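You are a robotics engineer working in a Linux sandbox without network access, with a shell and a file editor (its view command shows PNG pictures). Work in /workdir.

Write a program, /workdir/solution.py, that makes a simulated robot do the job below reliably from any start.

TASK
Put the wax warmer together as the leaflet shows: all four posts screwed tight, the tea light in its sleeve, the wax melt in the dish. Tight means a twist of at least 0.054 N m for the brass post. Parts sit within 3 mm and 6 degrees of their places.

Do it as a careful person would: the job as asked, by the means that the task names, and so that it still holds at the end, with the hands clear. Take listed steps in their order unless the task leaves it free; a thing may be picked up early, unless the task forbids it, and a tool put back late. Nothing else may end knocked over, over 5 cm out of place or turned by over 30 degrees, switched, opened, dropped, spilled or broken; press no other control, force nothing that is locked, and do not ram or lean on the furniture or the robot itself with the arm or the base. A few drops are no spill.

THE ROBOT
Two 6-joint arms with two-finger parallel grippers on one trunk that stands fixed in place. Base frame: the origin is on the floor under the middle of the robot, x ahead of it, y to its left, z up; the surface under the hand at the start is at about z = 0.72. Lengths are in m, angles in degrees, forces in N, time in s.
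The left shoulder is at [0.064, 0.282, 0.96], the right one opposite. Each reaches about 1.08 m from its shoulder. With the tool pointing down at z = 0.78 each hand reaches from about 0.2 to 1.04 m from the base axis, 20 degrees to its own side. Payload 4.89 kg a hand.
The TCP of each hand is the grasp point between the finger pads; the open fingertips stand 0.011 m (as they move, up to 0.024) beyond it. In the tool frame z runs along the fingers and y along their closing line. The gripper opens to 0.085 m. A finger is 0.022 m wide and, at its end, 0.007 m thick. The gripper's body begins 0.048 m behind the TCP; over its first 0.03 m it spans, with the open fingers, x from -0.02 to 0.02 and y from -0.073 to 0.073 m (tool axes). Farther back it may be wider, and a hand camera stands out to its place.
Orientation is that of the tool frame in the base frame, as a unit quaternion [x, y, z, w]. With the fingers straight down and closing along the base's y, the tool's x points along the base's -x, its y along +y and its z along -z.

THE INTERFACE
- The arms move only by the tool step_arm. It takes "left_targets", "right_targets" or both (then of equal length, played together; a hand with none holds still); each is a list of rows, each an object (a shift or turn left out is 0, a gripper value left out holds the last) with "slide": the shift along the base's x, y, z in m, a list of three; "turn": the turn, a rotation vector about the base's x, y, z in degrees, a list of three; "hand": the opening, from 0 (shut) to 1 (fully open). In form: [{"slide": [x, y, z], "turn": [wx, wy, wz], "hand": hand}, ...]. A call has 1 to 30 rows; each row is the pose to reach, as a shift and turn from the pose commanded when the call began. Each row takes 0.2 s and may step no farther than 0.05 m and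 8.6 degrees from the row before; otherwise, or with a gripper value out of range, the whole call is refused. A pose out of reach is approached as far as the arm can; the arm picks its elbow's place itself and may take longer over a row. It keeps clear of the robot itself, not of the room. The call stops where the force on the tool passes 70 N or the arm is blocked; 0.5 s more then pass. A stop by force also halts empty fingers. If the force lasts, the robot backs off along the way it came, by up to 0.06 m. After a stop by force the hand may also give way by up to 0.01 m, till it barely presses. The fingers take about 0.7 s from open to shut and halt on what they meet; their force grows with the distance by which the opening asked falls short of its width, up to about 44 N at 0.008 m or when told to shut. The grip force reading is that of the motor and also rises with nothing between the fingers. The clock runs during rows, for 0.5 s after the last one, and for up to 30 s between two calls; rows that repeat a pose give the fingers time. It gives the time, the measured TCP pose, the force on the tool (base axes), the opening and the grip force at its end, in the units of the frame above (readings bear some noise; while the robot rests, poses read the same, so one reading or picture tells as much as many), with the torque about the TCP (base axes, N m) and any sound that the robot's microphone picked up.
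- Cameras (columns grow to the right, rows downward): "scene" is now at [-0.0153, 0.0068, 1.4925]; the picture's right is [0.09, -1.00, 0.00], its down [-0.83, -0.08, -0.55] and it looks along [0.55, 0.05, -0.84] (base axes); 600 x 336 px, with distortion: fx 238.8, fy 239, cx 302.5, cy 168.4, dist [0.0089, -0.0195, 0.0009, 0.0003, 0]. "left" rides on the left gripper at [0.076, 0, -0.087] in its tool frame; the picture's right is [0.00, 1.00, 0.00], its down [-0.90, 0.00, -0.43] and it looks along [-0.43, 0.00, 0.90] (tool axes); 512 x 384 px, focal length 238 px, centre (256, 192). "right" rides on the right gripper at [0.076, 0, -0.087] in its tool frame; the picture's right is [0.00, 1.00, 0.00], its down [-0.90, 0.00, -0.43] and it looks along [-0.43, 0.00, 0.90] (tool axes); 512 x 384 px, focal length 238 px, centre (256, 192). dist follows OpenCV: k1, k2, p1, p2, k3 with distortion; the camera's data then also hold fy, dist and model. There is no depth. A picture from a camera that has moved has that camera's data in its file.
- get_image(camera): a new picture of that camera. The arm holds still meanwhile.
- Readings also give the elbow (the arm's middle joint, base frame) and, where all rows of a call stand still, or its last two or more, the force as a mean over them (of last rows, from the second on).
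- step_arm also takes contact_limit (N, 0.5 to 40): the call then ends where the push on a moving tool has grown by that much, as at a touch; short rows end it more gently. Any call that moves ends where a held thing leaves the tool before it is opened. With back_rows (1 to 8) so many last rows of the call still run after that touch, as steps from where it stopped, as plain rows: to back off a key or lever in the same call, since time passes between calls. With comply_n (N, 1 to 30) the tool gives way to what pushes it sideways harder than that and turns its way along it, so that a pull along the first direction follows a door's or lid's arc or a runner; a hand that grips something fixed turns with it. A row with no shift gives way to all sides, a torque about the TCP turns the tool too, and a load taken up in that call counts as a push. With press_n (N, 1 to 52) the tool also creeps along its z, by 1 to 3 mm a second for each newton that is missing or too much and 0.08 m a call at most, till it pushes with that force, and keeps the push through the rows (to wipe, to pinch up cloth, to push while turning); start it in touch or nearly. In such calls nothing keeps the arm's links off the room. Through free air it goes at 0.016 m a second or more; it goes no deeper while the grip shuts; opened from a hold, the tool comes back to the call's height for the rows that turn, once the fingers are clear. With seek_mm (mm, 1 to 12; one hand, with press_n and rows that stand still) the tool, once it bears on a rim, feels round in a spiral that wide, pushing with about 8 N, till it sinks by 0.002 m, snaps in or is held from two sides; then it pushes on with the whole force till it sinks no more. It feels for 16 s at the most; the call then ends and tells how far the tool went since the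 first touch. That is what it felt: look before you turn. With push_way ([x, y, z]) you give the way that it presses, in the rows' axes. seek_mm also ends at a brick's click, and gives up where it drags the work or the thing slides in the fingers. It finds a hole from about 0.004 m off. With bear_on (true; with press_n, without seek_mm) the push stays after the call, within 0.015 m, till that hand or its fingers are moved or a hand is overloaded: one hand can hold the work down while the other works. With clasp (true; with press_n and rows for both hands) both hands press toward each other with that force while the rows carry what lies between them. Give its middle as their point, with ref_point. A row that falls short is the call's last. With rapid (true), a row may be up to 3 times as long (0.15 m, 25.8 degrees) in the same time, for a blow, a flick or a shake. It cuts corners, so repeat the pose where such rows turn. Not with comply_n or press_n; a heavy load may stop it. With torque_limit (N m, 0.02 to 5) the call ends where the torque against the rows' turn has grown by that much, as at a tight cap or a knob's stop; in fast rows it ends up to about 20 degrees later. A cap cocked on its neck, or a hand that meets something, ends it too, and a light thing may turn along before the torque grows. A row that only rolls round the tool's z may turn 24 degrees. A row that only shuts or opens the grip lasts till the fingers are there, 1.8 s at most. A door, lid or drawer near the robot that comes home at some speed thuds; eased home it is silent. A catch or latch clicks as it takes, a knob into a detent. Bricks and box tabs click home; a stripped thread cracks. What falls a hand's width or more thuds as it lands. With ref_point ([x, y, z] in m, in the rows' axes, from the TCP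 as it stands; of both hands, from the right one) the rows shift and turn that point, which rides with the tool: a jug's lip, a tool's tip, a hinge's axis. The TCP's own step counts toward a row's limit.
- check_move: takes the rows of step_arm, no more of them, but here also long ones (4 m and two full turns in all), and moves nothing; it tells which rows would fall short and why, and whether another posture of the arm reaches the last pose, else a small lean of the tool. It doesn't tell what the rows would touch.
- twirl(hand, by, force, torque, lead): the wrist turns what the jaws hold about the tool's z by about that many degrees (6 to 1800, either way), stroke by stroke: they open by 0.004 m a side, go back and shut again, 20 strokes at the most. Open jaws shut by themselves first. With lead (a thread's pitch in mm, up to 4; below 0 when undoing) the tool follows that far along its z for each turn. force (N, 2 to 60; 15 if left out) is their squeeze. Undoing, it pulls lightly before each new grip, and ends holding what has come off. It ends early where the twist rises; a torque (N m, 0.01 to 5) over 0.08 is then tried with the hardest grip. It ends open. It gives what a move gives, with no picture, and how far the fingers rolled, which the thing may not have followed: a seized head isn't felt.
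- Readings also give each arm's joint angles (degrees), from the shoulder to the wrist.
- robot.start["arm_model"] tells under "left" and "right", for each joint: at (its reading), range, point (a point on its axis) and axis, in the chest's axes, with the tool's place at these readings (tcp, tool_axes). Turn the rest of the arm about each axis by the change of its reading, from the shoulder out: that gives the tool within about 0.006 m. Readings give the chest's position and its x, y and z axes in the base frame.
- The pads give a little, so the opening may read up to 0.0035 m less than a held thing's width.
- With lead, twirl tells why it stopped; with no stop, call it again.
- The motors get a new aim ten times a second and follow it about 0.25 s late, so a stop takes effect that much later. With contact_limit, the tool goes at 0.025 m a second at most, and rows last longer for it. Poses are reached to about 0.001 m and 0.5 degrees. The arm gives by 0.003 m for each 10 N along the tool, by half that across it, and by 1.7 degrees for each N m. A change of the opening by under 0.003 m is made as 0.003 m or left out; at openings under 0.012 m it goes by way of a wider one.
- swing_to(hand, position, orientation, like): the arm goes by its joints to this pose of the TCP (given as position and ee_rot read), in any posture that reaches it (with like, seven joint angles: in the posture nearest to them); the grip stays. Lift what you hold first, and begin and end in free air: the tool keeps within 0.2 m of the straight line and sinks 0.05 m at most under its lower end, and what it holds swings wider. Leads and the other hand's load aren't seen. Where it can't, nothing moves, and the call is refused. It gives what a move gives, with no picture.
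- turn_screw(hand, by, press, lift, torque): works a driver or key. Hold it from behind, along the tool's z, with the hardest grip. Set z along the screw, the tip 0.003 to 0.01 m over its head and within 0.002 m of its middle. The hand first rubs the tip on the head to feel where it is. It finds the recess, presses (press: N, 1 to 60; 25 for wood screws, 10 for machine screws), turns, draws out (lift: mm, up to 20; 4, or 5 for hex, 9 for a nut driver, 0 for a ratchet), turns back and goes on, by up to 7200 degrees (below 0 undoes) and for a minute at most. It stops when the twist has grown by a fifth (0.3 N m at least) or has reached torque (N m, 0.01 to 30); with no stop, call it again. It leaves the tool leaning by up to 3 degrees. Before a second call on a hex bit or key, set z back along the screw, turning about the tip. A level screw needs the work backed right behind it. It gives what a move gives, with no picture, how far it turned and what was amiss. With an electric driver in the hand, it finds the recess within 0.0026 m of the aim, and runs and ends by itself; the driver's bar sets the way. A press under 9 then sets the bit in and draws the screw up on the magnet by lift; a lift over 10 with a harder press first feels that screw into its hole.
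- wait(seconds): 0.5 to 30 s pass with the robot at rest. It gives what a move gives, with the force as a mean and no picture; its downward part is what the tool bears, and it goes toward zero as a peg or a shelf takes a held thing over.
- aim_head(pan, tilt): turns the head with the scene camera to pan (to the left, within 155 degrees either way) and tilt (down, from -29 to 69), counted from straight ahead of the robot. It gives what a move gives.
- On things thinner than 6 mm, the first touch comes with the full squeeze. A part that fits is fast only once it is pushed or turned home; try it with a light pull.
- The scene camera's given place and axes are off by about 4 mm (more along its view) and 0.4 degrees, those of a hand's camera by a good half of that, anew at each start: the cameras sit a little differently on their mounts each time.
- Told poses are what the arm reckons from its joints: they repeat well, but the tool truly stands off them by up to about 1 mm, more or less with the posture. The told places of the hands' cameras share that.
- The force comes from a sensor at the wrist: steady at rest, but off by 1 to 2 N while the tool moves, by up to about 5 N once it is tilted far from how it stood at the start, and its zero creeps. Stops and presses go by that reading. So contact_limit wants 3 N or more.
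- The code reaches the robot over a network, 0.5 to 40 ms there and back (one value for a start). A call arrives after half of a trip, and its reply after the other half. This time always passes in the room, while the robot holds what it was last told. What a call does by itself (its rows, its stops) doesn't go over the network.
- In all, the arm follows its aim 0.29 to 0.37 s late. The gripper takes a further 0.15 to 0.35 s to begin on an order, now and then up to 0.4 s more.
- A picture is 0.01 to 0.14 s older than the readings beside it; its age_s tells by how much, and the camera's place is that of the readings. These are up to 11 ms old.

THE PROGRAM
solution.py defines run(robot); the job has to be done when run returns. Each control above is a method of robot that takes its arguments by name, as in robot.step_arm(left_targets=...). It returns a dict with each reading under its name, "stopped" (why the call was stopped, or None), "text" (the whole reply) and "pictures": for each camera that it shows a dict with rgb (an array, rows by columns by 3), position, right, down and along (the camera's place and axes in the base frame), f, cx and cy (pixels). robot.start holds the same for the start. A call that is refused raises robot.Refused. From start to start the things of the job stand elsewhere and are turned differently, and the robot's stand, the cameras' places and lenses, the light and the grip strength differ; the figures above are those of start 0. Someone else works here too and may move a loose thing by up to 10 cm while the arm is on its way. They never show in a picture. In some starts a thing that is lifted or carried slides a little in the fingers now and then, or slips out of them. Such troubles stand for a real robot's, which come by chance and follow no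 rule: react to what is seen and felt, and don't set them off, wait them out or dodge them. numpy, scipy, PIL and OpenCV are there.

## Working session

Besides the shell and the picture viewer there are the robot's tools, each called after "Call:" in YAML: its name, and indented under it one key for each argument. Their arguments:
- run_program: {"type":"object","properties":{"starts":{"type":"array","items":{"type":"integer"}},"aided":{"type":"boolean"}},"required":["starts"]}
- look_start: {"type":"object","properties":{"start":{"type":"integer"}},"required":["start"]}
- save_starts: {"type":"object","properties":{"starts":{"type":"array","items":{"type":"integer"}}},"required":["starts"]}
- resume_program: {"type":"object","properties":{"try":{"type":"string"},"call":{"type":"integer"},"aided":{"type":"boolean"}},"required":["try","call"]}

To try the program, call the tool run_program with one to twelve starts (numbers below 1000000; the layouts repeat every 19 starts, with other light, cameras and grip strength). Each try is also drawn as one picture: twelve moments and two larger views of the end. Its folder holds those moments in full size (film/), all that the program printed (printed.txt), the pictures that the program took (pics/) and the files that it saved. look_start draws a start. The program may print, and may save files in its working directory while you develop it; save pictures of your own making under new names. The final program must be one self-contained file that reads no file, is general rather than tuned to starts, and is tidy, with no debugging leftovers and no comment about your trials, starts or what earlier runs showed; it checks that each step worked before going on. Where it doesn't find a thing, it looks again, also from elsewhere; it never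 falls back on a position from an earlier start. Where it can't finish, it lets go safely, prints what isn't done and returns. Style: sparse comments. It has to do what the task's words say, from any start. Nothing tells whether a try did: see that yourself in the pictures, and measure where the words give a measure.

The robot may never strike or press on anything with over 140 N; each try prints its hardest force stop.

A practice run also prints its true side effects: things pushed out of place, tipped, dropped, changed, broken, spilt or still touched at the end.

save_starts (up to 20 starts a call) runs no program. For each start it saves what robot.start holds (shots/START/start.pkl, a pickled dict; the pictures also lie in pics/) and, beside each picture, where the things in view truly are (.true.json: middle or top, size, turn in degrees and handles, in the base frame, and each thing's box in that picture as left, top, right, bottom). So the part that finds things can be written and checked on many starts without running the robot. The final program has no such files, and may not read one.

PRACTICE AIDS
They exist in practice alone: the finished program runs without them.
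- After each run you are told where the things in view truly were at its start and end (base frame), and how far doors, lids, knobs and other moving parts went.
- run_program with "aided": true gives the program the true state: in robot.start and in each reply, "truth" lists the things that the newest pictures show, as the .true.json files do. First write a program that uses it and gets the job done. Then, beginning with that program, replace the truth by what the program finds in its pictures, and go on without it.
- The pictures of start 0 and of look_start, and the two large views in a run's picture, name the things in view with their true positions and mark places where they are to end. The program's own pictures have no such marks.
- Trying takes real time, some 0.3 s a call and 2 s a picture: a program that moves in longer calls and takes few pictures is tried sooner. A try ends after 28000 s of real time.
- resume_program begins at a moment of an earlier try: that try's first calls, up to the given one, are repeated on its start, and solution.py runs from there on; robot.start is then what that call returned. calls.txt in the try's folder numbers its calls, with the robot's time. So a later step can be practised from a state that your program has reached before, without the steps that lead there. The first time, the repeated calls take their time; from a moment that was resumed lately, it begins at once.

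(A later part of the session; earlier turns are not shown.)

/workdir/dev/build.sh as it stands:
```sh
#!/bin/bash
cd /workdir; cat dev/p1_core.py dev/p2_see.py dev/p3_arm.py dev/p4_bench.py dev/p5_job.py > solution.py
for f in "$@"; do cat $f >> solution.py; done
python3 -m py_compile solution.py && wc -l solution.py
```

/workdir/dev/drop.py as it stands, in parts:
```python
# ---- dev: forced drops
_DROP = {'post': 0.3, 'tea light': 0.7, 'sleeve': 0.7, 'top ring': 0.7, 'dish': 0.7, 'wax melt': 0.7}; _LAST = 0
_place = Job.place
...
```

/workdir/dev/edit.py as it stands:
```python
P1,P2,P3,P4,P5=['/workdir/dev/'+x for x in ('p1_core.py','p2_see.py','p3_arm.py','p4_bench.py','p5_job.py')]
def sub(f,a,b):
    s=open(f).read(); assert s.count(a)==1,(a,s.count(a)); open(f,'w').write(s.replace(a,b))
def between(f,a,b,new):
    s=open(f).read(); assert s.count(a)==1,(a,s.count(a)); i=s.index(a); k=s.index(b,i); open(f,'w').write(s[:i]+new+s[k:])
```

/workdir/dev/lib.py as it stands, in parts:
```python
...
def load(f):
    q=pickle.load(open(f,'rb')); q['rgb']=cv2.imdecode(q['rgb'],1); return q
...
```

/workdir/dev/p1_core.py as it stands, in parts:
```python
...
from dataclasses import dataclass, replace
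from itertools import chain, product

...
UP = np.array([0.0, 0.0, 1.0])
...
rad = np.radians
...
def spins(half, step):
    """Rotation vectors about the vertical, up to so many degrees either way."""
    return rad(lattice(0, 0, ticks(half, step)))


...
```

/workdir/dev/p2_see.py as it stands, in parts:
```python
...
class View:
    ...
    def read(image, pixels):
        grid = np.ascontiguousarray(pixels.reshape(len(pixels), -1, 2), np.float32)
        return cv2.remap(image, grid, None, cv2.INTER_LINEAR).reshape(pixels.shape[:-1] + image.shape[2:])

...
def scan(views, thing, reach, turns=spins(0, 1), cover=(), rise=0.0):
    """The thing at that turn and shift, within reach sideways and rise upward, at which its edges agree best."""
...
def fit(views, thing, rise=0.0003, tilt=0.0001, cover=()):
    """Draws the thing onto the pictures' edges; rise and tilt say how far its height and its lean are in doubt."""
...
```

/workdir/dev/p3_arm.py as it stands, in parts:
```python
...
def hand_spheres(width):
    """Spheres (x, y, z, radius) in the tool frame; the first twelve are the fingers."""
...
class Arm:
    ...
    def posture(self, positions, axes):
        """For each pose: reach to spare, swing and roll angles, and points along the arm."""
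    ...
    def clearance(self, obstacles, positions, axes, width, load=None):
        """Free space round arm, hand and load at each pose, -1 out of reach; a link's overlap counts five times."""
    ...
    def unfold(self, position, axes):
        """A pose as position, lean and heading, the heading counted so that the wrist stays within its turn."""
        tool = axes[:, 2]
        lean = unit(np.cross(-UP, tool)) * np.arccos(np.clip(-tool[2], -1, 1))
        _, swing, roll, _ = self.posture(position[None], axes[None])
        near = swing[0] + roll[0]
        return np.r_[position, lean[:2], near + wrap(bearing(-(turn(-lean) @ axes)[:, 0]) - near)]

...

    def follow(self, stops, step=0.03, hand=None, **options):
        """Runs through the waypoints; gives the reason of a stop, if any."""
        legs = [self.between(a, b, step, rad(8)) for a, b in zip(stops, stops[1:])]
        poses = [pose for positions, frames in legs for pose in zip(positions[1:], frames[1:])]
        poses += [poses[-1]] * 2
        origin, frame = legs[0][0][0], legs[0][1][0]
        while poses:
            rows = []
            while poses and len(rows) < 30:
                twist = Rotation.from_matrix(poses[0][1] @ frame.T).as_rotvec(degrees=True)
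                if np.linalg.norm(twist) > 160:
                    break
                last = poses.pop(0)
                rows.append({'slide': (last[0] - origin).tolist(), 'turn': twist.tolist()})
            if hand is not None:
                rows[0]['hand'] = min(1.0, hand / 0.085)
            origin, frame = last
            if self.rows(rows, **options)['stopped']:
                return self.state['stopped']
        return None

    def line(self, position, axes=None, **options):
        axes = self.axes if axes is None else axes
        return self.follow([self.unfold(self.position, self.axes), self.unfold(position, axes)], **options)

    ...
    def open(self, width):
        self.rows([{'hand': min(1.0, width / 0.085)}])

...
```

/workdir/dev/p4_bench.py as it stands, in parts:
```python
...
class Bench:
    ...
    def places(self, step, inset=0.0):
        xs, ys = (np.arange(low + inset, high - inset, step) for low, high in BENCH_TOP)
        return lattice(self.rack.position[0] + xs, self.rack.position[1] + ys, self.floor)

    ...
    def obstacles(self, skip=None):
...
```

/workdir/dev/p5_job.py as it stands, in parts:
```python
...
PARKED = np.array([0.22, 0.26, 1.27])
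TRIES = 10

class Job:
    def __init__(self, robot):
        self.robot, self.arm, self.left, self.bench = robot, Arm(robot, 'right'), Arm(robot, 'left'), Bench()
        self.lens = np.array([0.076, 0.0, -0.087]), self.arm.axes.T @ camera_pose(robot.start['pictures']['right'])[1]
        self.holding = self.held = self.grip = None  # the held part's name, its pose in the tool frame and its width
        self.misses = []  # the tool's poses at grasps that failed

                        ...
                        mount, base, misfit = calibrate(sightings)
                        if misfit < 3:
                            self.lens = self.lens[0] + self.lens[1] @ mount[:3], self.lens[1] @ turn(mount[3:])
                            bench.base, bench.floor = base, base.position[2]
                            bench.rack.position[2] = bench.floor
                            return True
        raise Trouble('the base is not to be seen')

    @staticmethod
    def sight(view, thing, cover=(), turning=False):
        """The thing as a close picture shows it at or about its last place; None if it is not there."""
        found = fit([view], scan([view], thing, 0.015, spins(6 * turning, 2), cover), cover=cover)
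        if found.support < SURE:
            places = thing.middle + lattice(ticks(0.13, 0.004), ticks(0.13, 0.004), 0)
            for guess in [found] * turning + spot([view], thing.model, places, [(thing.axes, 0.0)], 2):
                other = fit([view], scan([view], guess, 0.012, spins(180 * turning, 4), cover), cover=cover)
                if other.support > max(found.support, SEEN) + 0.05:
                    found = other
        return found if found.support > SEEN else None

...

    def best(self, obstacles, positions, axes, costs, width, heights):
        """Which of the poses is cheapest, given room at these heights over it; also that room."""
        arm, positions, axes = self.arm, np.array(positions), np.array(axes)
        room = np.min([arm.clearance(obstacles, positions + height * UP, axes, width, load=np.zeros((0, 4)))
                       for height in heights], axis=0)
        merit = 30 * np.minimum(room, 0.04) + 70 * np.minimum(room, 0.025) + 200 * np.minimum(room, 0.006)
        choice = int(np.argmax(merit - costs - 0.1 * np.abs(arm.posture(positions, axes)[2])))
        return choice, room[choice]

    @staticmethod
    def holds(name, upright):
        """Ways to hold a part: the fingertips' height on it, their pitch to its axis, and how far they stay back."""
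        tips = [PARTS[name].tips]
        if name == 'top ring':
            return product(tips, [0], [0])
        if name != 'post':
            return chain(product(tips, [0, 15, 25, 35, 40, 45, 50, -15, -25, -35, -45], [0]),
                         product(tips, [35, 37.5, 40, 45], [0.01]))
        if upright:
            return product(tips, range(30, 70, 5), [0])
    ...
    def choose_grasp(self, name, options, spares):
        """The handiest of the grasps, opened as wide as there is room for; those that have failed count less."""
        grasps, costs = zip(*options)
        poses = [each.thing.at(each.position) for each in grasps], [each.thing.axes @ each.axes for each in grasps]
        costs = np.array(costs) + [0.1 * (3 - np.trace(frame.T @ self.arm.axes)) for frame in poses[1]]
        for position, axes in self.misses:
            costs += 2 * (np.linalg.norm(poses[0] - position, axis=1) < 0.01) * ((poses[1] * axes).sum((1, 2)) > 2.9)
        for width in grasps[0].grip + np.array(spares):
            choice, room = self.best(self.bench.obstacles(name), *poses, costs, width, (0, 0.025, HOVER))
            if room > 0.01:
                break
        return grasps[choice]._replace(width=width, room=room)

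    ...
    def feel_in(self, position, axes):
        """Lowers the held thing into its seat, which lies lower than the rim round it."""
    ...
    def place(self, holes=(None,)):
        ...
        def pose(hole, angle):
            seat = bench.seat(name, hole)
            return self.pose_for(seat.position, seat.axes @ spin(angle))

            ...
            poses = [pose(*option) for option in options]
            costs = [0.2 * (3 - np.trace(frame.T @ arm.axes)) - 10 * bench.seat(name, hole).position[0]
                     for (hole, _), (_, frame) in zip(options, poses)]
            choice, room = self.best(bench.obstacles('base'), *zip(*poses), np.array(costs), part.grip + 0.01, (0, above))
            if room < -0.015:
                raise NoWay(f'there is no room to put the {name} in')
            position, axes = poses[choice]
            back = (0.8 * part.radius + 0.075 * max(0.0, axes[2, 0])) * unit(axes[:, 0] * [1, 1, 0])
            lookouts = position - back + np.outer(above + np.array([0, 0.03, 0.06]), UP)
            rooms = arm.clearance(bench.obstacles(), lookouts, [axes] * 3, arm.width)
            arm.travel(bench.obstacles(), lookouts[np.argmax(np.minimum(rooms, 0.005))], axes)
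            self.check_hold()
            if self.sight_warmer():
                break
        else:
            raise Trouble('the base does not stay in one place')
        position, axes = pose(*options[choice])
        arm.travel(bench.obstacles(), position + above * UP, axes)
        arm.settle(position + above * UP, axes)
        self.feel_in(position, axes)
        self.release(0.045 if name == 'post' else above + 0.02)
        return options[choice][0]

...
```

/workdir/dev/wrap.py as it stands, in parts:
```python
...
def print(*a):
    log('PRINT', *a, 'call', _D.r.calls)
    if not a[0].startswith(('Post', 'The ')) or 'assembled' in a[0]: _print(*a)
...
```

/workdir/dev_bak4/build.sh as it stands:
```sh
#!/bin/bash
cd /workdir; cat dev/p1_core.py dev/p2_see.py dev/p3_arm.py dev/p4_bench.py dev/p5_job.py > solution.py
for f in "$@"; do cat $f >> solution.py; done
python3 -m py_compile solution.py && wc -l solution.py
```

```bash
cd /workdir; python3 - <<'E'
import pickle,re,collections
out,st=pickle.load(open('runs/035_start71/probe.pk','rb'))
print(out[0][2].keys())
c=collections.Counter(re.sub(r'[-0-9.]+','#',o[2]['text'])[:330] for o in out)
for k,n in c.most_common(9): print(n,k,'\n')
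E
```

```text
dict_keys(['stopped', 'text', 'every row is in reach', 'truth'])
468 every row is in reach 

14 right hand would fall short: row # (row #: the arm would meet the robot's body; short by # m and # degrees; no clear posture reaches the last pose from here; it does with the tool turned by [#, #, #] degrees about the base axes) 

6 right hand would fall short: row #, # (row #: the arm would meet the robot's body; short by # m and # degrees; no clear posture reaches the last pose from here; it does with the tool turned by [#, #, #] degrees about the base axes) 

5 right hand would fall short: row # (row #: the arm would meet the other arm; short by # m and # degrees; no clear posture reaches the last pose from here; it does with the tool turned by [#, #, #] degrees about the base axes) 

4 right hand would fall short: row #, # (row #: the arm would meet the other arm; short by # m and # degrees; no clear posture reaches the last pose from here; it does with the tool turned by [#, #, #] degrees about the base axes) 

2 right hand would fall short: row #, #, # (row #: the arm would meet the robot's body; short by # m and # degrees; no clear posture reaches the last pose from here; it does with the tool turned by [#, #, #] degrees about the base axes) 

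1 right hand would fall short: row #, #, # (row #: the arm would meet the other arm; short by # m and # degrees; no clear posture reaches the last pose from here) 
```

```bash
cd /workdir; cat > /tmp/t.py <<'E'
exec(open('dev/lib.py').read())
import re
out,st=pickle.load(open('runs/035_start71/probe.pk','rb'))
class Rb: start={}
arm=Arm(Rb,'right')
print({k:v for k,v in st.items() if 'left' in k})
def pts(P,F):
    sp,sw,ro,links=arm.posture(P,F); H=hand_spheres(0.03)[-10:]
    return np.concatenate([P[:,None]+np.einsum('nij,mj->nmi',F,H[:,:3]),links[:,10:]],1),np.r_[H[:,3],arm.LINK_RADII[10:]]
good=[];bad=[]
for P,F,r in out:
    m=re.search(r'fall short: row (\d+).*meet the (\w+).*short by ([\d.]+) m',r['text'])
    k=int(m.group(1)) if m else len(P)
    X,R=pts(P,F); good.append(X[1:k])
    if m: bad.append((X[k],m.group(2),float(m.group(3))))
G=np.concatenate(good)
print('min x-r of good rows by y band and z band')
for z0,z1 in ((0.7,0.85),(0.85,0.95),(0.95,1.05),(1.05,1.15),(1.15,1.4)):
    row=[]
    for y in np.arange(-0.4,0.5,0.1):
        m=(abs(G[...,1]-y)<0.05)&(G[...,2]>z0)&(G[...,2]<=z1); v=(G[...,0]-R)[m]; row.append(v.min()*1000 if len(v) else np.nan)
    print(z0,np.round(row))
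for X,w,s in sorted(bad,key=lambda b:b[1]):
    i=np.argmin(X[:,0]-R); print(w,s,i,np.round((X[i]-[R[i],0,0])*1000))
pickle.dump((G,bad,R),open('/tmp/gb.pk','wb'))
E
python3 /tmp/t.py
```

```text
{'left_position': [0.2204, 0.2604, 1.2698], 'left_ee_rot': [0.0, 1.0, 0.0, 0.001], 'left_ft_force': [0.4, 0.3, 0.1], 'left_mean force': [0.14, 0.56, 0.3], 'left_moment': [0.01, 0.09, -0.03], 'left_gripper_width': 0.0853, 'left_finger_force': 0.0, 'left_joint angles': [8.6, -36.1, 0.0, 94.0, 58.0, 90.0, 8.6], 'left_elbow': [-0.1878, 0.4499, 1.304], "left joints allow a turn about the tool's z of": [180.0, -160.0]}
min x-r of good rows by y band and z band
0.7 [189. 164. 130. 151.  64. 179. 166. 208. 232.]
0.85 [187. 157.  10.  20.  43.  66. 118. 152. 167.]
0.95 [172. 122.  22.  16.  47.  25.  32.  76. 119.]
1.05 [ 82.  87.  44.   8.  32.  23.  34.  49. 139.]
1.15 [-16.  91.  93. 117. 101.  92.  70.  76.  95.]
other 0.015 17 [ 69. 159. 953.]
other 0.015 17 [ -5. 154. 950.]
other 0.019 17 [  41.  220. 1055.]
other 0.021 17 [ 103.  311. 1065.]
other 0.006 17 [ 100.  342. 1032.]
other 0.028 17 [ 71. 159. 918.]
other 0.026 17 [ 195.  253. 1225.]
other 0.015 17 [ 107.  316. 1005.]
other 0.014 17 [  71.  226. 1036.]
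other 0.005 17 [  16.  160. 1084.]
robot 0.007 17 [177. -53. 868.]
robot 0.007 17 [235.  94. 922.]
robot 0.009 17 [ 135.  -97. 1098.]
robot 0.018 17 [   4. -133.  894.]
robot 0.019 17 [127.  94. 796.]
robot 0.014 17 [ 72.  48. 819.]
robot 0.015 17 [  -3. -165.  928.]
robot 0.013 17 [101.  62. 827.]
robot 0.004 17 [  68. -166.  860.]
robot 0.003 14 [ 158. -422.  838.]
robot 0.035 17 [  98.  246. 1010.]
robot 0.001 17 [ 214.  -19. 1038.]
robot 0.051 17 [  97.  251. 1039.]
robot 0.006 17 [ 37.  35. 876.]
robot 0.012 17 [ 160.  164. 1030.]
robot 0.005 17 [  50.  171. 1069.]
robot 0.011 17 [ 234. -132. 1079.]
robot 0.015 17 [ 107.  258. 1003.]
robot 0.01 17 [  32. -114.  882.]
robot 0.013 17 [141. -90. 809.]
robot 0.003 17 [  35.   78. 1045.]
robot 0.012 17 [  13.   95. 1094.]
```

```bash
cd /workdir; python3 - <<'E'
exec(open('/workdir/dev/edit.py').read())
between(P3,"    def follow(self, stops","    def line(self",'''    def along(self, stops, step, angle):
        """The poses from the first waypoint on, in steps of at most this size."""
        legs = [self.between(a, b, step, angle) for a, b in zip(stops, stops[1:])]
        return [(self.position, self.axes)] + [pose for leg in legs for pose in list(zip(*leg))[1:]]

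    @staticmethod
    def row(start, end):
        twist = Rotation.from_matrix(end[1] @ start[1].T).as_rotvec(degrees=True)
        return {'slide': (end[0] - start[0]).tolist(), 'turn': twist.tolist()}

    def reaches(self, positions, axes):
        """Whether the robot's own body lets the tool get to these places."""
        stops = [self.unfold(self.position, self.axes)] + [self.unfold(position, axes) for position in positions]
        start, *poses = self.along(stops, 0.1, rad(25))
        reply = self.robot.check_move(**{self.name + '_targets': [self.row(start, pose) for pose in poses]})
        return 'fall short' not in reply['text']

    def follow(self, stops, step=0.03, hand=None, **options):
        """Runs through the waypoints; gives the reason of a stop, if any."""
        start, *poses = self.along(stops, step, rad(8))
        poses += [poses[-1]] * 2
        while poses:
            rows = list(takewhile(lambda row: np.linalg.norm(row['turn']) < 160, (self.row(start, pose) for pose in poses[:30])))
            start, poses = poses[len(rows) - 1], poses[len(rows):]
            if hand is not None:
                rows[0]['hand'] = min(1.0, hand / 0.085)
            if self.rows(rows, **options)['stopped']:
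                return self.state['stopped']
        return None

''')
sub(P1,"from itertools import chain, product","from itertools import chain, product, takewhile")
between(P5,"    def best(self","    @staticmethod\n    def holds",'''    def best(self, obstacles, positions, axes, costs, width, heights):
        """Which of the poses is cheapest, given room at these heights over it; also that room."""
        arm, positions, axes = self.arm, np.array(positions), np.array(axes)

        def likeness(position, frame):
            return np.exp(-((positions - position) ** 2).sum(1) / 0.03 ** 2) * ((axes * frame).sum((1, 2)) > 2.85)

        room = np.min([arm.clearance(obstacles, positions + height * UP, axes, width, load=np.zeros((0, 4)))
                       for height in heights], axis=0)
        merit = 30 * np.minimum(room, 0.04) + 70 * np.minimum(room, 0.025) + 200 * np.minimum(room, 0.006)
        merit -= costs + 0.1 * np.abs(arm.posture(positions, axes)[2]) + 1.5 * sum(likeness(*miss) for miss in self.misses)
        for _ in range(25):
            choice = int(np.argmax(merit))
            if room[choice] < -0.03 or arm.reaches(positions[choice] + np.outer(heights[::-1], UP), axes[choice]):
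                return choice, room[choice]
            merit -= 10 * likeness(positions[choice], axes[choice])
        return choice, -1.0

''')
sub(P5,"""        for position, axes in self.misses:
            costs += 2 * (np.linalg.norm(poses[0] - position, axis=1) < 0.01) * ((poses[1] * axes).sum((1, 2)) > 2.9)
""","")
sub(P5,'''"""The handiest of the grasps, opened as wide as there is room for; those that have failed count less."""''','''"""The handiest of the grasps, opened as wide as there is room for."""''')
sub(P5,"# the tool's poses at grasps that failed","# the tool's poses at which a grasp or a fitting failed")
sub(P5,"""            lookouts = position - back + np.outer(above + np.array([0, 0.03, 0.06]), UP)
            rooms = arm.clearance(bench.obstacles(), lookouts, [axes] * 3, arm.width)
""","""            lookouts = [position - share * back + (above + rise) * UP for share in (1, 0.5, 0) for rise in (0, 0.03, 0.06)]
            rooms = arm.clearance(bench.obstacles(), lookouts, [axes] * len(lookouts), arm.width)
""")
sub(P5,"""        position, axes = pose(*options[choice])
""","""        position, axes = pose(*options[choice])
        self.misses.append((position, axes))
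""")
sub(P5,"""        self.feel_in(position, axes)
""","""        self.feel_in(position, axes)
        self.misses.pop()
""")
sub(P5,"""        found = fit([view], scan([view], thing, 0.015, spins(6 * turning, 2), cover), cover=cover)
""","""        found = fit([view], scan([view], thing, 0.015, spins(6 * turning, 2), cover), cover=cover)
        unmoved = fit([view], thing, cover=cover)
        if unmoved.support > found.support - 0.03:
            found = unmoved
""")
E
sed -n '/    def place/,/    def make_room/p' dev/p5_job.py
```

```text
    def place(self, holes=(None,)):
        """Puts the held thing in its seat; a post goes into the handiest of the holes, which is given back."""
        arm, bench, name = self.arm, self.bench, self.holding
        part = PARTS[name]
        above = 0.04 if name == 'post' else max(0.103 - part.seat, 0.008) + 0.025
        options = list(product(holes, rad(np.arange(0, 360, 10.0 if name == 'post' else 90.0))))

        def pose(hole, angle):
            seat = bench.seat(name, hole)
            return self.pose_for(seat.position, seat.axes @ spin(angle))

        for _ in range(4):
            poses = [pose(*option) for option in options]
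            costs = [0.2 * (3 - np.trace(frame.T @ arm.axes)) - 10 * bench.seat(name, hole).position[0]
                     for (hole, _), (_, frame) in zip(options, poses)]
            choice, room = self.best(bench.obstacles('base'), *zip(*poses), np.array(costs), part.grip + 0.01, (0, above))
            if room < -0.015:
                raise NoWay(f'there is no room to put the {name} in')
            position, axes = poses[choice]
            back = (0.8 * part.radius + 0.075 * max(0.0, axes[2, 0])) * unit(axes[:, 0] * [1, 1, 0])
            lookouts = [position - share * back + (above + rise) * UP for share in (1, 0.5, 0) for rise in (0, 0.03, 0.06)]
            rooms = arm.clearance(bench.obstacles(), lookouts, [axes] * len(lookouts), arm.width)
            arm.travel(bench.obstacles(), lookouts[np.argmax(np.minimum(rooms, 0.005))], axes)
            self.check_hold()
            if self.sight_warmer():
                break
        else:
            raise Trouble('the base does not stay in one place')
        position, axes = pose(*options[choice])
        self.misses.append((position, axes))
        arm.travel(bench.obstacles(), position + above * UP, axes)
        arm.settle(position + above * UP, axes)
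        self.feel_in(position, axes)
        self.misses.pop()
        self.release(0.045 if name == 'post' else above + 0.02)
        return options[choice][0]

    def make_room(self, name, thing):
```

```bash
cd /workdir; grep -H "make_out\|in_seat" runs/0[1-3]*/log.txt | grep -v "post\|None" | sed 's/runs.//; s/.log.txt: */ /' | awk '{ for(i=1;i<=NF;i++) if($i=="true"){t=$(i+2)}; if (t>8) print }' | cut -c1-150 | awk '{k=$1 $6 $7; sub(/s0.*/,"",k); if(!(k in s)){s[k]=1; print}}'; grep -h "FORCED" runs/0*/log.txt | awk '{print $4}' | sort | uniq -c; grep -c "left the tool" runs/022*/log.txt runs/030*/log.txt | tr '\n' ' '
```

```text
021_start34 756.2 make_out 3 views sleeve s0.27 [547.9 190.6 760.1] tilt 108.7 err [ 5.3 -2.2  5.7] true tilt 90 cpu 9
     10 post
      1 sleeve
      3 tea
runs/022_start49/log.txt:0 runs/022_start50/log.txt:0 runs/022_start51/log.txt:0 runs/022_start52/log.txt:0 runs/022_start53/log.txt:0 runs/022_start54/log.txt:0 runs/022_start55/log.txt:0 runs/022_start56/log.txt:0 runs/022_start57/log.txt:0 runs/022_start59/log.txt:0 runs/022_start60/log.txt:0 runs/022_start61/log.txt:0 runs/030_start58/log.txt:0 runs/030_start62/log.txt:0 runs/030_start63/log.txt:2 runs/030_start64/log.txt:6 runs/030_start65/log.txt:0 runs/030_start66/log.txt:0 runs/030_start67/log.txt:0 runs/030_start68/log.txt:0 runs/030_start71/log.txt:0 runs/030_start73/log.txt:0 runs/030_start76/log.txt:0 runs/030_start79/log.txt:0 
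```

```bash
cd /workdir; sed -i 's/^TRIES = 10/TRIES = 14/' dev/p5_job.py; sed -i "s/'post': 0.3,/'post': 0.25,/" dev/drop.py; dev/build.sh dev/wrap.py dev/drop.py; cat dev/ev.py
```

```text
1597 solution.py
import re,sys
# event summary per run
for d in sys.argv[1:]:
    print('==',d); o=''
    for l in open(d+'/log.txt'):
        t=l.split()[0] if l.split() else ''; t=t.split('.')[0]
        if 'FORCED' in l: o+='\n  %s DROP %s'%(t,re.search(r'DROP (.*) \[',l)[1].replace('share ',''))
        elif 'make_out' in l:
            m=re.search(r'(\d) views (?:.*? s(\S+) \[.*\s(\S+)\s*\] tilt (\S+)(?: err \[(.*?)\] true tilt (\S+))?|None)',l)
            if m[2]: o+=' {%s s%s z%s t%s/%s e%s}'%(m[1],m[2],m[3].split('.')[0],m[4].split('.')[0],m[6],m[5] and '%.1f'%max(abs(float(x)) for x in m[5].split()))
            else: o+=' {None}'
        elif 'PRINT' in l:
            x=re.search(r'PRINT (.*) call',l)[1]
            if x.startswith('Post'): o+=' P%s'%x.split()[4][2:]
            elif 'in its place' in x: o+=' OK:%s,%s'%(x.split()[1],x.split()[-3])
            elif 'FORCED' in last or 'close (0.0,' in last and 'left the' in x: pass
            else: o+=' <%s %s>'%(t,x.replace('Trouble: ','')[:60])
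        elif 'STOP' in l: o+=' <%s STOP %s>'%(t,l.split('STOP')[1][:70].strip())
        elif 'SOUND' in l: o+=' <%s %s>'%(t,l.split('SOUND')[1].strip()[:50])
        elif ' stir ' in l: o+=' ~%.0f'%float(re.search(r'\[(.*?)\]',l)[1].split()[2])
        elif ' set_down ' in l: o+=' DOWN'
        elif 'make_room True' in l: o+=' ROOM'
        elif 'Error' in l: o+=' '+l
        last=l
    print(o[:1500])
```

Call:
run_program:
  starts: [20,21,22,23,24,25,26,27]
  aided: true

```text
start 20: the program ran to its end; ended at 1789 s after 757 calls; force stops 0; side effects: none; picture: runs/036_start20/film.png
truly, at the start (base frame, m): warmer base middle [0.42, -0.085, 0.733], turned -175.0 degrees; tea light middle [0.561, 0.176, 0.728], turned -86.0 degrees; amber glass sleeve middle [0.485, 0.036, 0.743], turned -173.0 degrees; top ring middle [0.566, -0.082, 0.727], turned -180.0 degrees; melt dish middle [0.53, -0.289, 0.732], turned 72.0 degrees; wax melt middle [0.473, 0.122, 0.73], turned -96.0 degrees; brass post middle [0.64, 0.337, 0.769], turned -90.0 degrees; brass post middle [0.64, 0.289, 0.769], turned -90.0 degrees; brass post middle [0.64, 0.241, 0.769], turned -90.0 degrees; brass post middle [0.64, 0.193, 0.769], turned -90.0 degrees; lid middle [0.58, 0.703, 0.929], turned -90.0 degrees; pigment jar middle [0.58, 0.703, 0.884], turned -90.0 degrees; brown apron middle [0.33, 0.729, 0.74], its own corners [[0.311, 0.961, 0.435], [0.323, 0.495, 0.435], [0.349, 0.479, 0.494], [0.346, 0.985, 0.491]], 7% lying open; lid middle [0.58, 0.833, 0.929], turned -90.0 degrees; pigment jar middle [0.58, 0.833, 0.884], turned -90.0 degrees; address label middle [0.618, -0.415, 0.795], turned -90.0 degrees
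truly, at the end (base frame, m): warmer base middle [0.42, -0.083, 0.733], turned -177.0 degrees; tea light middle [0.561, 0.176, 0.728], turned -86.0 degrees; amber glass sleeve middle [0.484, 0.035, 0.743], turned -173.0 degrees; top ring middle [0.566, -0.082, 0.727], turned -180.0 degrees; melt dish middle [0.53, -0.289, 0.732], turned 72.0 degrees; wax melt middle [0.473, 0.122, 0.73], turned -96.0 degrees; brass post middle [0.64, 0.337, 0.769], turned -90.0 degrees; brass post middle [0.499, 0.044, 0.771], turned -46.0 degrees; brass post middle [0.39, -0.056, 0.778], turned -126.0 degrees; brass post middle [0.45, -0.11, 0.778], turned -109.0 degrees; wax melt box middle [0.425, -0.335, 0.736], turned -88.0 degrees; cedar candle tin middle [0.51, -0.41, 0.741], turned -90.0 degrees; address label middle [0.618, -0.415, 0.795], turned -90.0 degrees; wax warmer leaflet middle [0.79, 0.108, 0.848], turned -88.0 degrees
Trouble: the post has left the fingers.
Trouble: the post is not to be seen.
Trouble: the post is not to be seen.
Trouble: the post is not to be seen.
Trouble: the post is not to be seen.
Trouble: the post is not to be seen.
Trouble: the post is not to be seen.
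Trouble: the post is not to be seen.
Trouble: the post is not to be seen.
Trouble: the post is not to be seen.
Trouble: the post is not to be seen.
Trouble: the post is not to be seen.
Trouble: the post is not to be seen.
Trouble: the post is not to be seen.
Gave up (too many tries). Not done: 2 of the posts, tea light, sleeve, top ring, dish, wax melt.

start 21: the program ran to its end; ended at 1170 s after 656 calls; force stops 0; side effects: none; picture: runs/036_start21/film.png
truly, at the start (base frame, m): warmer base middle [0.508, 0.001, 0.733], turned 40.0 degrees; tea light middle [0.54, 0.275, 0.728], turned -169.0 degrees; amber glass sleeve middle [0.529, 0.175, 0.743], turned -169.0 degrees; top ring middle [0.566, -0.228, 0.727], turned 110.0 degrees; melt dish middle [0.421, -0.125, 0.732], turned -96.0 degrees; wax melt middle [0.588, -0.126, 0.73], turned 177.0 degrees; brass post middle [0.64, 0.287, 0.769], turned -90.0 degrees; brass post middle [0.64, 0.239, 0.769], turned -90.0 degrees; brass post middle [0.64, 0.191, 0.769], turned -90.0 degrees; brass post middle [0.64, 0.143, 0.769], turned -90.0 degrees; wax warmer leaflet middle [0.795, 0.016, 0.848], turned -90.0 degrees; wax melt box middle [0.425, -0.385, 0.736], turned -88.0 degrees; address label middle [0.618, -0.465, 0.795], turned -90.0 degrees; knobbed pot lid middle [0.53, 0.6, 1.286], turned -15.0 degrees
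truly, at the end (base frame, m): warmer base middle [0.496, -0.049, 0.733], turned 55.0 degrees; tea light middle [0.496, -0.049, 0.748], turned -165.0 degrees; amber glass sleeve middle [0.496, -0.049, 0.763], turned -142.0 degrees; top ring middle [0.497, -0.048, 0.82], turned 145.0 degrees; melt dish middle [0.496, -0.048, 0.831], turned -44.0 degrees; wax melt middle [0.496, -0.048, 0.843], turned 133.0 degrees; brass post middle [0.457, -0.055, 0.778], turned -115.0 degrees; brass post middle [0.489, -0.009, 0.778], turned -145.0 degrees; brass post middle [0.503, -0.088, 0.778], turned -139.0 degrees; brass post middle [0.536, -0.042, 0.778], turned -95.0 degrees; wax warmer leaflet middle [0.795, 0.016, 0.848], turned -90.0 degrees; wax melt box middle [0.425, -0.385, 0.736], turned -88.0 degrees
Trouble: the fingers did not close on the post.
Trouble: the sleeve has left the fingers.
Trouble: the dish has left the fingers.
The wax warmer is assembled.

start 22: the program ran to its end; ended at 2133 s after 955 calls; force stops 0; side effects: ww sleeve broken; picture: runs/036_start22/film.png
truly, at the start (base frame, m): warmer base middle [0.475, 0.048, 0.733], turned 87.0 degrees; tea light middle [0.588, 0.142, 0.728], turned 49.0 degrees; amber glass sleeve middle [0.749, 0.313, 0.743], turned -121.0 degrees; top ring middle [0.516, -0.155, 0.727], turned 19.0 degrees; melt dish middle [0.598, 0.039, 0.732], turned 49.0 degrees; wax melt middle [0.367, -0.155, 0.73], turned 6.0 degrees; brass post middle [0.64, 0.287, 0.769], turned -90.0 degrees; brass post middle [0.64, 0.239, 0.769], turned -90.0 degrees; brass post middle [0.64, 0.191, 0.769], turned -90.0 degrees; brass post middle [0.64, 0.143, 0.769], turned -90.0 degrees; wax warmer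 leaflet middle [0.797, 0.016, 0.848], turned -90.0 degrees; knobbed pot lid middle [0.53, 0.6, 1.286], turned -15.0 degrees; lid middle [0.58, 0.653, 0.929], turned -90.0 degrees; wax melt box middle [0.425, -0.385, 0.736], turned -88.0 degrees
truly, at the end (base frame, m): warmer base middle [0.474, 0.05, 0.733], turned 84.0 degrees; tea light middle [0.474, 0.05, 0.748], turned 36.0 degrees; amber glass sleeve middle [6.519, -0.062, -60.005], turned -127.0 degrees; top ring middle [0.516, -0.155, 0.727], turned 19.0 degrees; melt dish middle [0.601, 0.038, 0.732], turned 48.0 degrees; wax melt middle [0.367, -0.155, 0.73], turned 6.0 degrees; brass post middle [0.443, 0.024, 0.778], turned -100.0 degrees; brass post middle [0.448, 0.08, 0.778], turned -119.0 degrees; brass post middle [0.499, 0.019, 0.778], turned -71.0 degrees; brass post middle [0.505, 0.075, 0.778], turned 177.0 degrees; wax warmer leaflet middle [0.797, 0.016, 0.848], turned -90.0 degrees
Trouble: the post has left the fingers.
Trouble: the post has left the fingers.
Trouble: the post has left the fingers.
Trouble: stopped in row 27 (right hand): the held thing left the tool; the commanded pose is now the measured one.
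Trouble: the tea light has left the fingers.
Trouble: the sleeve has left the fingers.
Trouble: the sleeve is not to be seen.
Trouble: the sleeve is not to be seen.
Trouble: the sleeve is not to be seen.
Trouble: the sleeve is not to be seen.
Trouble: the sleeve is not to be seen.
Trouble: the sleeve is not to be seen.
Trouble: the sleeve is not to be seen.
Trouble: the sleeve is not to be seen.
Trouble: the sleeve is not to be seen.
Trouble: the sleeve is not to be seen.
Trouble: the sleeve is not to be seen.
Trouble: the sleeve is not to be seen.
Gave up (too many tries). Not done: sleeve, top ring, dish, wax melt.

start 23: the program ran to its end; ended at 1072 s after 599 calls; force stops 0; side effects: none; picture: runs/036_start23/film.png
truly, at the start (base frame, m): warmer base middle [0.431, -0.014, 0.733], turned -118.0 degrees; tea light middle [0.373, 0.099, 0.728], turned -35.0 degrees; amber glass sleeve middle [0.485, 0.11, 0.743], turned 72.0 degrees; top ring middle [0.485, -0.179, 0.727], turned 58.0 degrees; melt dish middle [0.334, -0.172, 0.732], turned -82.0 degrees; wax melt middle [0.599, -0.231, 0.73], turned -15.0 degrees; brass post middle [0.59, 0.287, 0.769], turned -90.0 degrees; brass post middle [0.59, 0.239, 0.769], turned -90.0 degrees; brass post middle [0.59, 0.191, 0.769], turned -90.0 degrees; brass post middle [0.59, 0.143, 0.769], turned -90.0 degrees; lid middle [0.53, 0.653, 0.929], turned -90.0 degrees; lid middle [0.53, 0.783, 0.929], turned -90.0 degrees; pigment jar middle [0.53, 0.653, 0.884], turned -90.0 degrees; pigment jar middle [0.53, 0.783, 0.884], turned -90.0 degrees; brown apron middle [0.28, 0.679, 0.74], its own corners [[0.261, 0.911, 0.435], [0.274, 0.445, 0.435], [0.299, 0.429, 0.494], [0.296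, 0.936, 0.491]], 7% lying open; wax warmer leaflet middle [0.752, 0.03, 0.848], turned -89.0 degrees
truly, at the end (base frame, m): warmer base middle [0.433, -0.013, 0.733], turned -119.0 degrees; amber glass sleeve middle [0.433, -0.014, 0.763], turned 120.0 degrees; top ring middle [0.432, -0.013, 0.82], turned 61.0 degrees; melt dish middle [0.432, -0.014, 0.831], turned -81.0 degrees; wax melt middle [0.432, -0.014, 0.843], turned -17.0 degrees; brass post middle [0.394, -0.025, 0.778], turned -113.0 degrees; brass post middle [0.422, 0.025, 0.778], turned -139.0 degrees; brass post middle [0.444, -0.052, 0.778], turned -98.0 degrees; wax warmer leaflet middle [0.752, 0.03, 0.848], turned -89.0 degrees; wax melt box middle [0.375, -0.385, 0.736], turned -88.0 degrees
Trouble: the post has left the fingers.
Trouble: the tea light has left the fingers.
Trouble: the sleeve has left the fingers.
Trouble: the top ring has left the fingers.
Trouble: the dish has left the fingers.
Trouble: the dish has left the fingers.
Trouble: the wax melt has left the fingers.
The wax warmer is assembled.

start 24: the program ran to its end; ended at 992 s after 548 calls; force stops 0; side effects: none; picture: runs/036_start24/film.png
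truly, at the start (base frame, m): warmer base middle [0.449, 0.075, 0.733], turned 104.0 degrees; tea light middle [0.472, 0.299, 0.728], turned -153.0 degrees; amber glass sleeve middle [0.422, 0.198, 0.743], turned -75.0 degrees; top ring middle [0.528, -0.252, 0.727], turned 174.0 degrees; melt dish middle [0.521, -0.061, 0.732], turned 162.0 degrees; wax melt middle [0.4, -0.143, 0.73], turned -102.0 degrees; brass post middle [0.64, 0.287, 0.769], turned -90.0 degrees; brass post middle [0.64, 0.239, 0.769], turned -90.0 degrees; brass post middle [0.64, 0.191, 0.769], turned -90.0 degrees; brass post middle [0.64, 0.143, 0.769], turned -90.0 degrees; wax warmer leaflet middle [0.793, -0.006, 0.848], turned -92.0 degrees; wax melt box middle [0.425, -0.385, 0.736], turned -88.0 degrees; knobbed pot lid middle [0.53, 0.6, 1.286], turned -15.0 degrees; address label middle [0.618, -0.465, 0.795], turned -90.0 degrees; pigment jar middle [0.58, 0.653, 0.884], turned -90.0 degrees
truly, at the end (base frame, m): warmer base middle [0.448, 0.076, 0.733], turned 100.0 degrees; tea light middle [0.448, 0.076, 0.748], turned 155.0 degrees; amber glass sleeve middle [0.448, 0.076, 0.763], turned -22.0 degrees; top ring middle [0.448, 0.076, 0.82], turned -170.0 degrees; melt dish middle [0.448, 0.076, 0.831], turned 159.0 degrees; wax melt middle [0.449, 0.076, 0.843], turned -110.0 degrees; brass post middle [0.471, 0.109, 0.778], turned 110.0 degrees; brass post middle [0.425, 0.043, 0.778], turned -97.0 degrees; brass post middle [0.415, 0.099, 0.778], turned -114.0 degrees; brass post middle [0.481, 0.053, 0.778], turned -112.0 degrees; wax warmer leaflet middle [0.793, -0.006, 0.848], turned -92.0 degrees
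Trouble: the tea light has left the fingers.
Trouble: the sleeve has left the fingers.
Trouble: the top ring has left the fingers.
Trouble: the dish has left the fingers.
The wax warmer is assembled.

start 25: the program ran to its end; ended at 1076 s after 588 calls; force stops 0; side effects: none; picture: runs/036_start25/film.png
truly, at the start (base frame, m): warmer base middle [0.588, 0.067, 0.733], turned -41.0 degrees; tea light middle [0.511, 0.344, 0.728], turned 36.0 degrees; amber glass sleeve middle [0.502, 0.203, 0.743], turned -41.0 degrees; top ring middle [0.555, -0.139, 0.727], turned -84.0 degrees; melt dish middle [0.432, -0.009, 0.732], turned 163.0 degrees; wax melt middle [0.428, -0.111, 0.73], turned -50.0 degrees; brass post middle [0.64, 0.337, 0.769], turned -90.0 degrees; brass post middle [0.64, 0.289, 0.769], turned -90.0 degrees; brass post middle [0.64, 0.241, 0.769], turned -90.0 degrees; brass post middle [0.64, 0.193, 0.769], turned -90.0 degrees; lid middle [0.58, 0.703, 0.929], turned -90.0 degrees; pigment jar middle [0.58, 0.703, 0.884], turned -90.0 degrees; wax warmer leaflet middle [0.797, 0.08, 0.848], turned -89.0 degrees; address label middle [0.618, -0.415, 0.795], turned -90.0 degrees; wax melt box middle [0.425, -0.335, 0.736], turned -88.0 degrees; cedar candle tin middle [0.51, -0.41, 0.741], turned -90.0 degrees
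truly, at the end (base frame, m): warmer base middle [0.589, 0.068, 0.733], turned -43.0 degrees; tea light middle [0.59, 0.069, 0.748], turned 64.0 degrees; amber glass sleeve middle [0.589, 0.069, 0.763], turned -25.0 degrees; top ring middle [0.589, 0.069, 0.82], turned -44.0 degrees; melt dish middle [0.589, 0.069, 0.831], turned 179.0 degrees; wax melt middle [0.589, 0.069, 0.843], turned -24.0 degrees; brass post middle [0.549, 0.067, 0.778], turned -128.0 degrees; brass post middle [0.588, 0.108, 0.778], turned -147.0 degrees; brass post middle [0.59, 0.028, 0.778], turned -111.0 degrees; wax warmer leaflet middle [0.797, 0.08, 0.848], turned -89.0 degrees
Trouble: the post has left the fingers.
Trouble: the tea light has left the fingers.
Trouble: the fingers did not close on the top ring.
Trouble: the top ring has left the fingers.
The wax warmer is assembled.

start 26: the program ran to its end; ended at 1308 s after 733 calls; force stops 0; side effects: none; picture: runs/036_start26/film.png
truly, at the start (base frame, m): warmer base middle [0.563, 0.121, 0.733], turned -28.0 degrees; tea light middle [0.609, 0.265, 0.728], turned 42.0 degrees; amber glass sleeve middle [0.689, 0.177, 0.743], turned 117.0 degrees; top ring middle [0.703, -0.058, 0.727], turned -77.0 degrees; melt dish middle [0.585, -0.163, 0.732], turned -48.0 degrees; wax melt middle [0.682, -0.157, 0.73], turned 77.0 degrees; brass post middle [0.79, 0.287, 0.769], turned -90.0 degrees; brass post middle [0.79, 0.239, 0.769], turned -90.0 degrees; brass post middle [0.79, 0.191, 0.769], turned -90.0 degrees; brass post middle [0.79, 0.143, 0.769], turned -90.0 degrees; wax melt box middle [0.575, -0.385, 0.736], turned -88.0 degrees; lid middle [0.73, 0.653, 0.929], turned -90.0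 degrees; knobbed pot lid middle [0.68, 0.6, 1.286], turned -15.0 degrees; cedar candle tin middle [0.66, -0.46, 0.741], turned -90.0 degrees; pigment jar middle [0.73, 0.653, 0.884], turned -90.0 degrees; address label middle [0.768, -0.465, 0.795], turned -90.0 degrees
truly, at the end (base frame, m): warmer base middle [0.563, 0.121, 0.733], turned -30.0 degrees; tea light middle [0.563, 0.121, 0.748], turned 52.0 degrees; amber glass sleeve middle [0.563, 0.121, 0.763], turned 102.0 degrees; top ring middle [0.563, 0.121, 0.82], turned -29.0 degrees; melt dish middle [0.563, 0.121, 0.831], turned -52.0 degrees; wax melt middle [0.562, 0.121, 0.843], turned 87.0 degrees; brass post middle [0.524, 0.111, 0.778], turned 84.0 degrees; brass post middle [0.552, 0.16, 0.778], turned -11.0 degrees; brass post middle [0.573, 0.083, 0.778], turned 36.0 degrees; brass post middle [0.601, 0.132, 0.778], turned -103.0 degrees
Trouble: the post has left the fingers.
Trouble: the fingers did not close on the post.
Trouble: the post has left the fingers.
Trouble: the post has left the fingers.
Trouble: the tea light has left the fingers.
Trouble: the top ring has left the fingers.
Trouble: the dish has left the fingers.
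Trouble: the wax melt has left the fingers.
The wax warmer is assembled.

start 27: the program ran to its end; ended at 2170 s after 905 calls; force stops 3, the hardest at 70 N; side effects: none; picture: runs/036_start27/film.png
truly, at the start (base frame, m): warmer base middle [0.519, -0.181, 0.733], turned 149.0 degrees; tea light middle [0.5, 0.337, 0.728], turned -146.0 degrees; amber glass sleeve middle [0.677, -0.04, 0.743], turned -55.0 degrees; top ring middle [0.672, -0.185, 0.727], turned -91.0 degrees; melt dish middle [0.557, 0.067, 0.732], turned 94.0 degrees; wax melt middle [0.598, -0.072, 0.73], turned 91.0 degrees; brass post middle [0.69, 0.337, 0.769], turned -90.0 degrees; brass post middle [0.69, 0.289, 0.769], turned -90.0 degrees; brass post middle [0.69, 0.241, 0.769], turned -90.0 degrees; brass post middle [0.69, 0.193, 0.769], turned -90.0 degrees; address label middle [0.668, -0.415, 0.795], turned -90.0 degrees; label feeder middle [0.706, -0.415, 0.757], turned -90.0 degrees; cedar candle tin middle [0.56, -0.41, 0.741], turned -90.0 degrees; wax melt box middle [0.475, -0.335, 0.736], turned -88.0 degrees; fig candle tin middle [0.56, -0.5, 0.741], turned -90.0 degrees; tea light box middle [0.46, -0.47, 0.738], turned -88.0 degrees
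truly, at the end (base frame, m): warmer base middle [0.534, -0.19, 0.733], turned 162.0 degrees; tea light middle [0.534, -0.19, 0.748], turned -140.0 degrees; amber glass sleeve middle [0.533, -0.19, 0.763], turned -65.0 degrees; top ring middle [0.568, -0.168, 0.773], turned -27.0 degrees; melt dish middle [0.557, 0.067, 0.732], turned 94.0 degrees; wax melt middle [0.598, -0.072, 0.73], turned 91.0 degrees; brass post middle [0.498, -0.208, 0.778], turned -91.0 degrees; brass post middle [0.516, -0.154, 0.778], turned -128.0 degrees; brass post middle [0.552, -0.225, 0.778], turned -88.0 degrees; brass post middle [0.57, -0.172, 0.778], turned -93.0 degrees; address label middle [0.668, -0.415, 0.795], turned -90.0 degrees; wax melt box middle [0.475, -0.335, 0.736], turned -88.0 degrees; cedar candle tin middle [0.56, -0.41, 0.741], turned -90.0 degrees; label feeder middle [0.706, -0.415, 0.757], turned -90.0 degrees; tea light box middle [0.46, -0.47, 0.738], turned -88.0 degrees; fig candle tin middle [0.56, -0.5, 0.741], turned -90.0 degrees
Trouble: the tea light has left the fingers.
Trouble: the sleeve has left the fingers.
Trouble: the top ring has left the fingers.
Trouble: the top ring is not where it seemed to be.
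Trouble: the top ring is not to be seen.
Trouble: the top ring is not to be seen.
Trouble: the top ring is not to be seen.
Trouble: the top ring is not where it seemed to be.
Trouble: the top ring is not to be seen.
Trouble: the arm falls short.
Trouble: the top ring is not where it seemed to be.
Trouble: stopped in row 7 (right hand): the force on the tool passed its limit at 70 N (the readings are from after the stop); the commanded pose is now the measured one.
Trouble: stopped in row 7 (right hand): the force on the tool passed its limit at 70 N (the readings are from after the stop); the commanded pose is now the measured one.
Trouble: the top ring is not to be seen.
Trouble: the top ring is not where it seemed to be.
Trouble: stopped in row 5 (right hand): the force on the tool passed its limit at 70 N (the readings are from after the stop); the commanded pose is now the measured one.
Gave up (too many tries). Not done: top ring, dish, wax melt.
```

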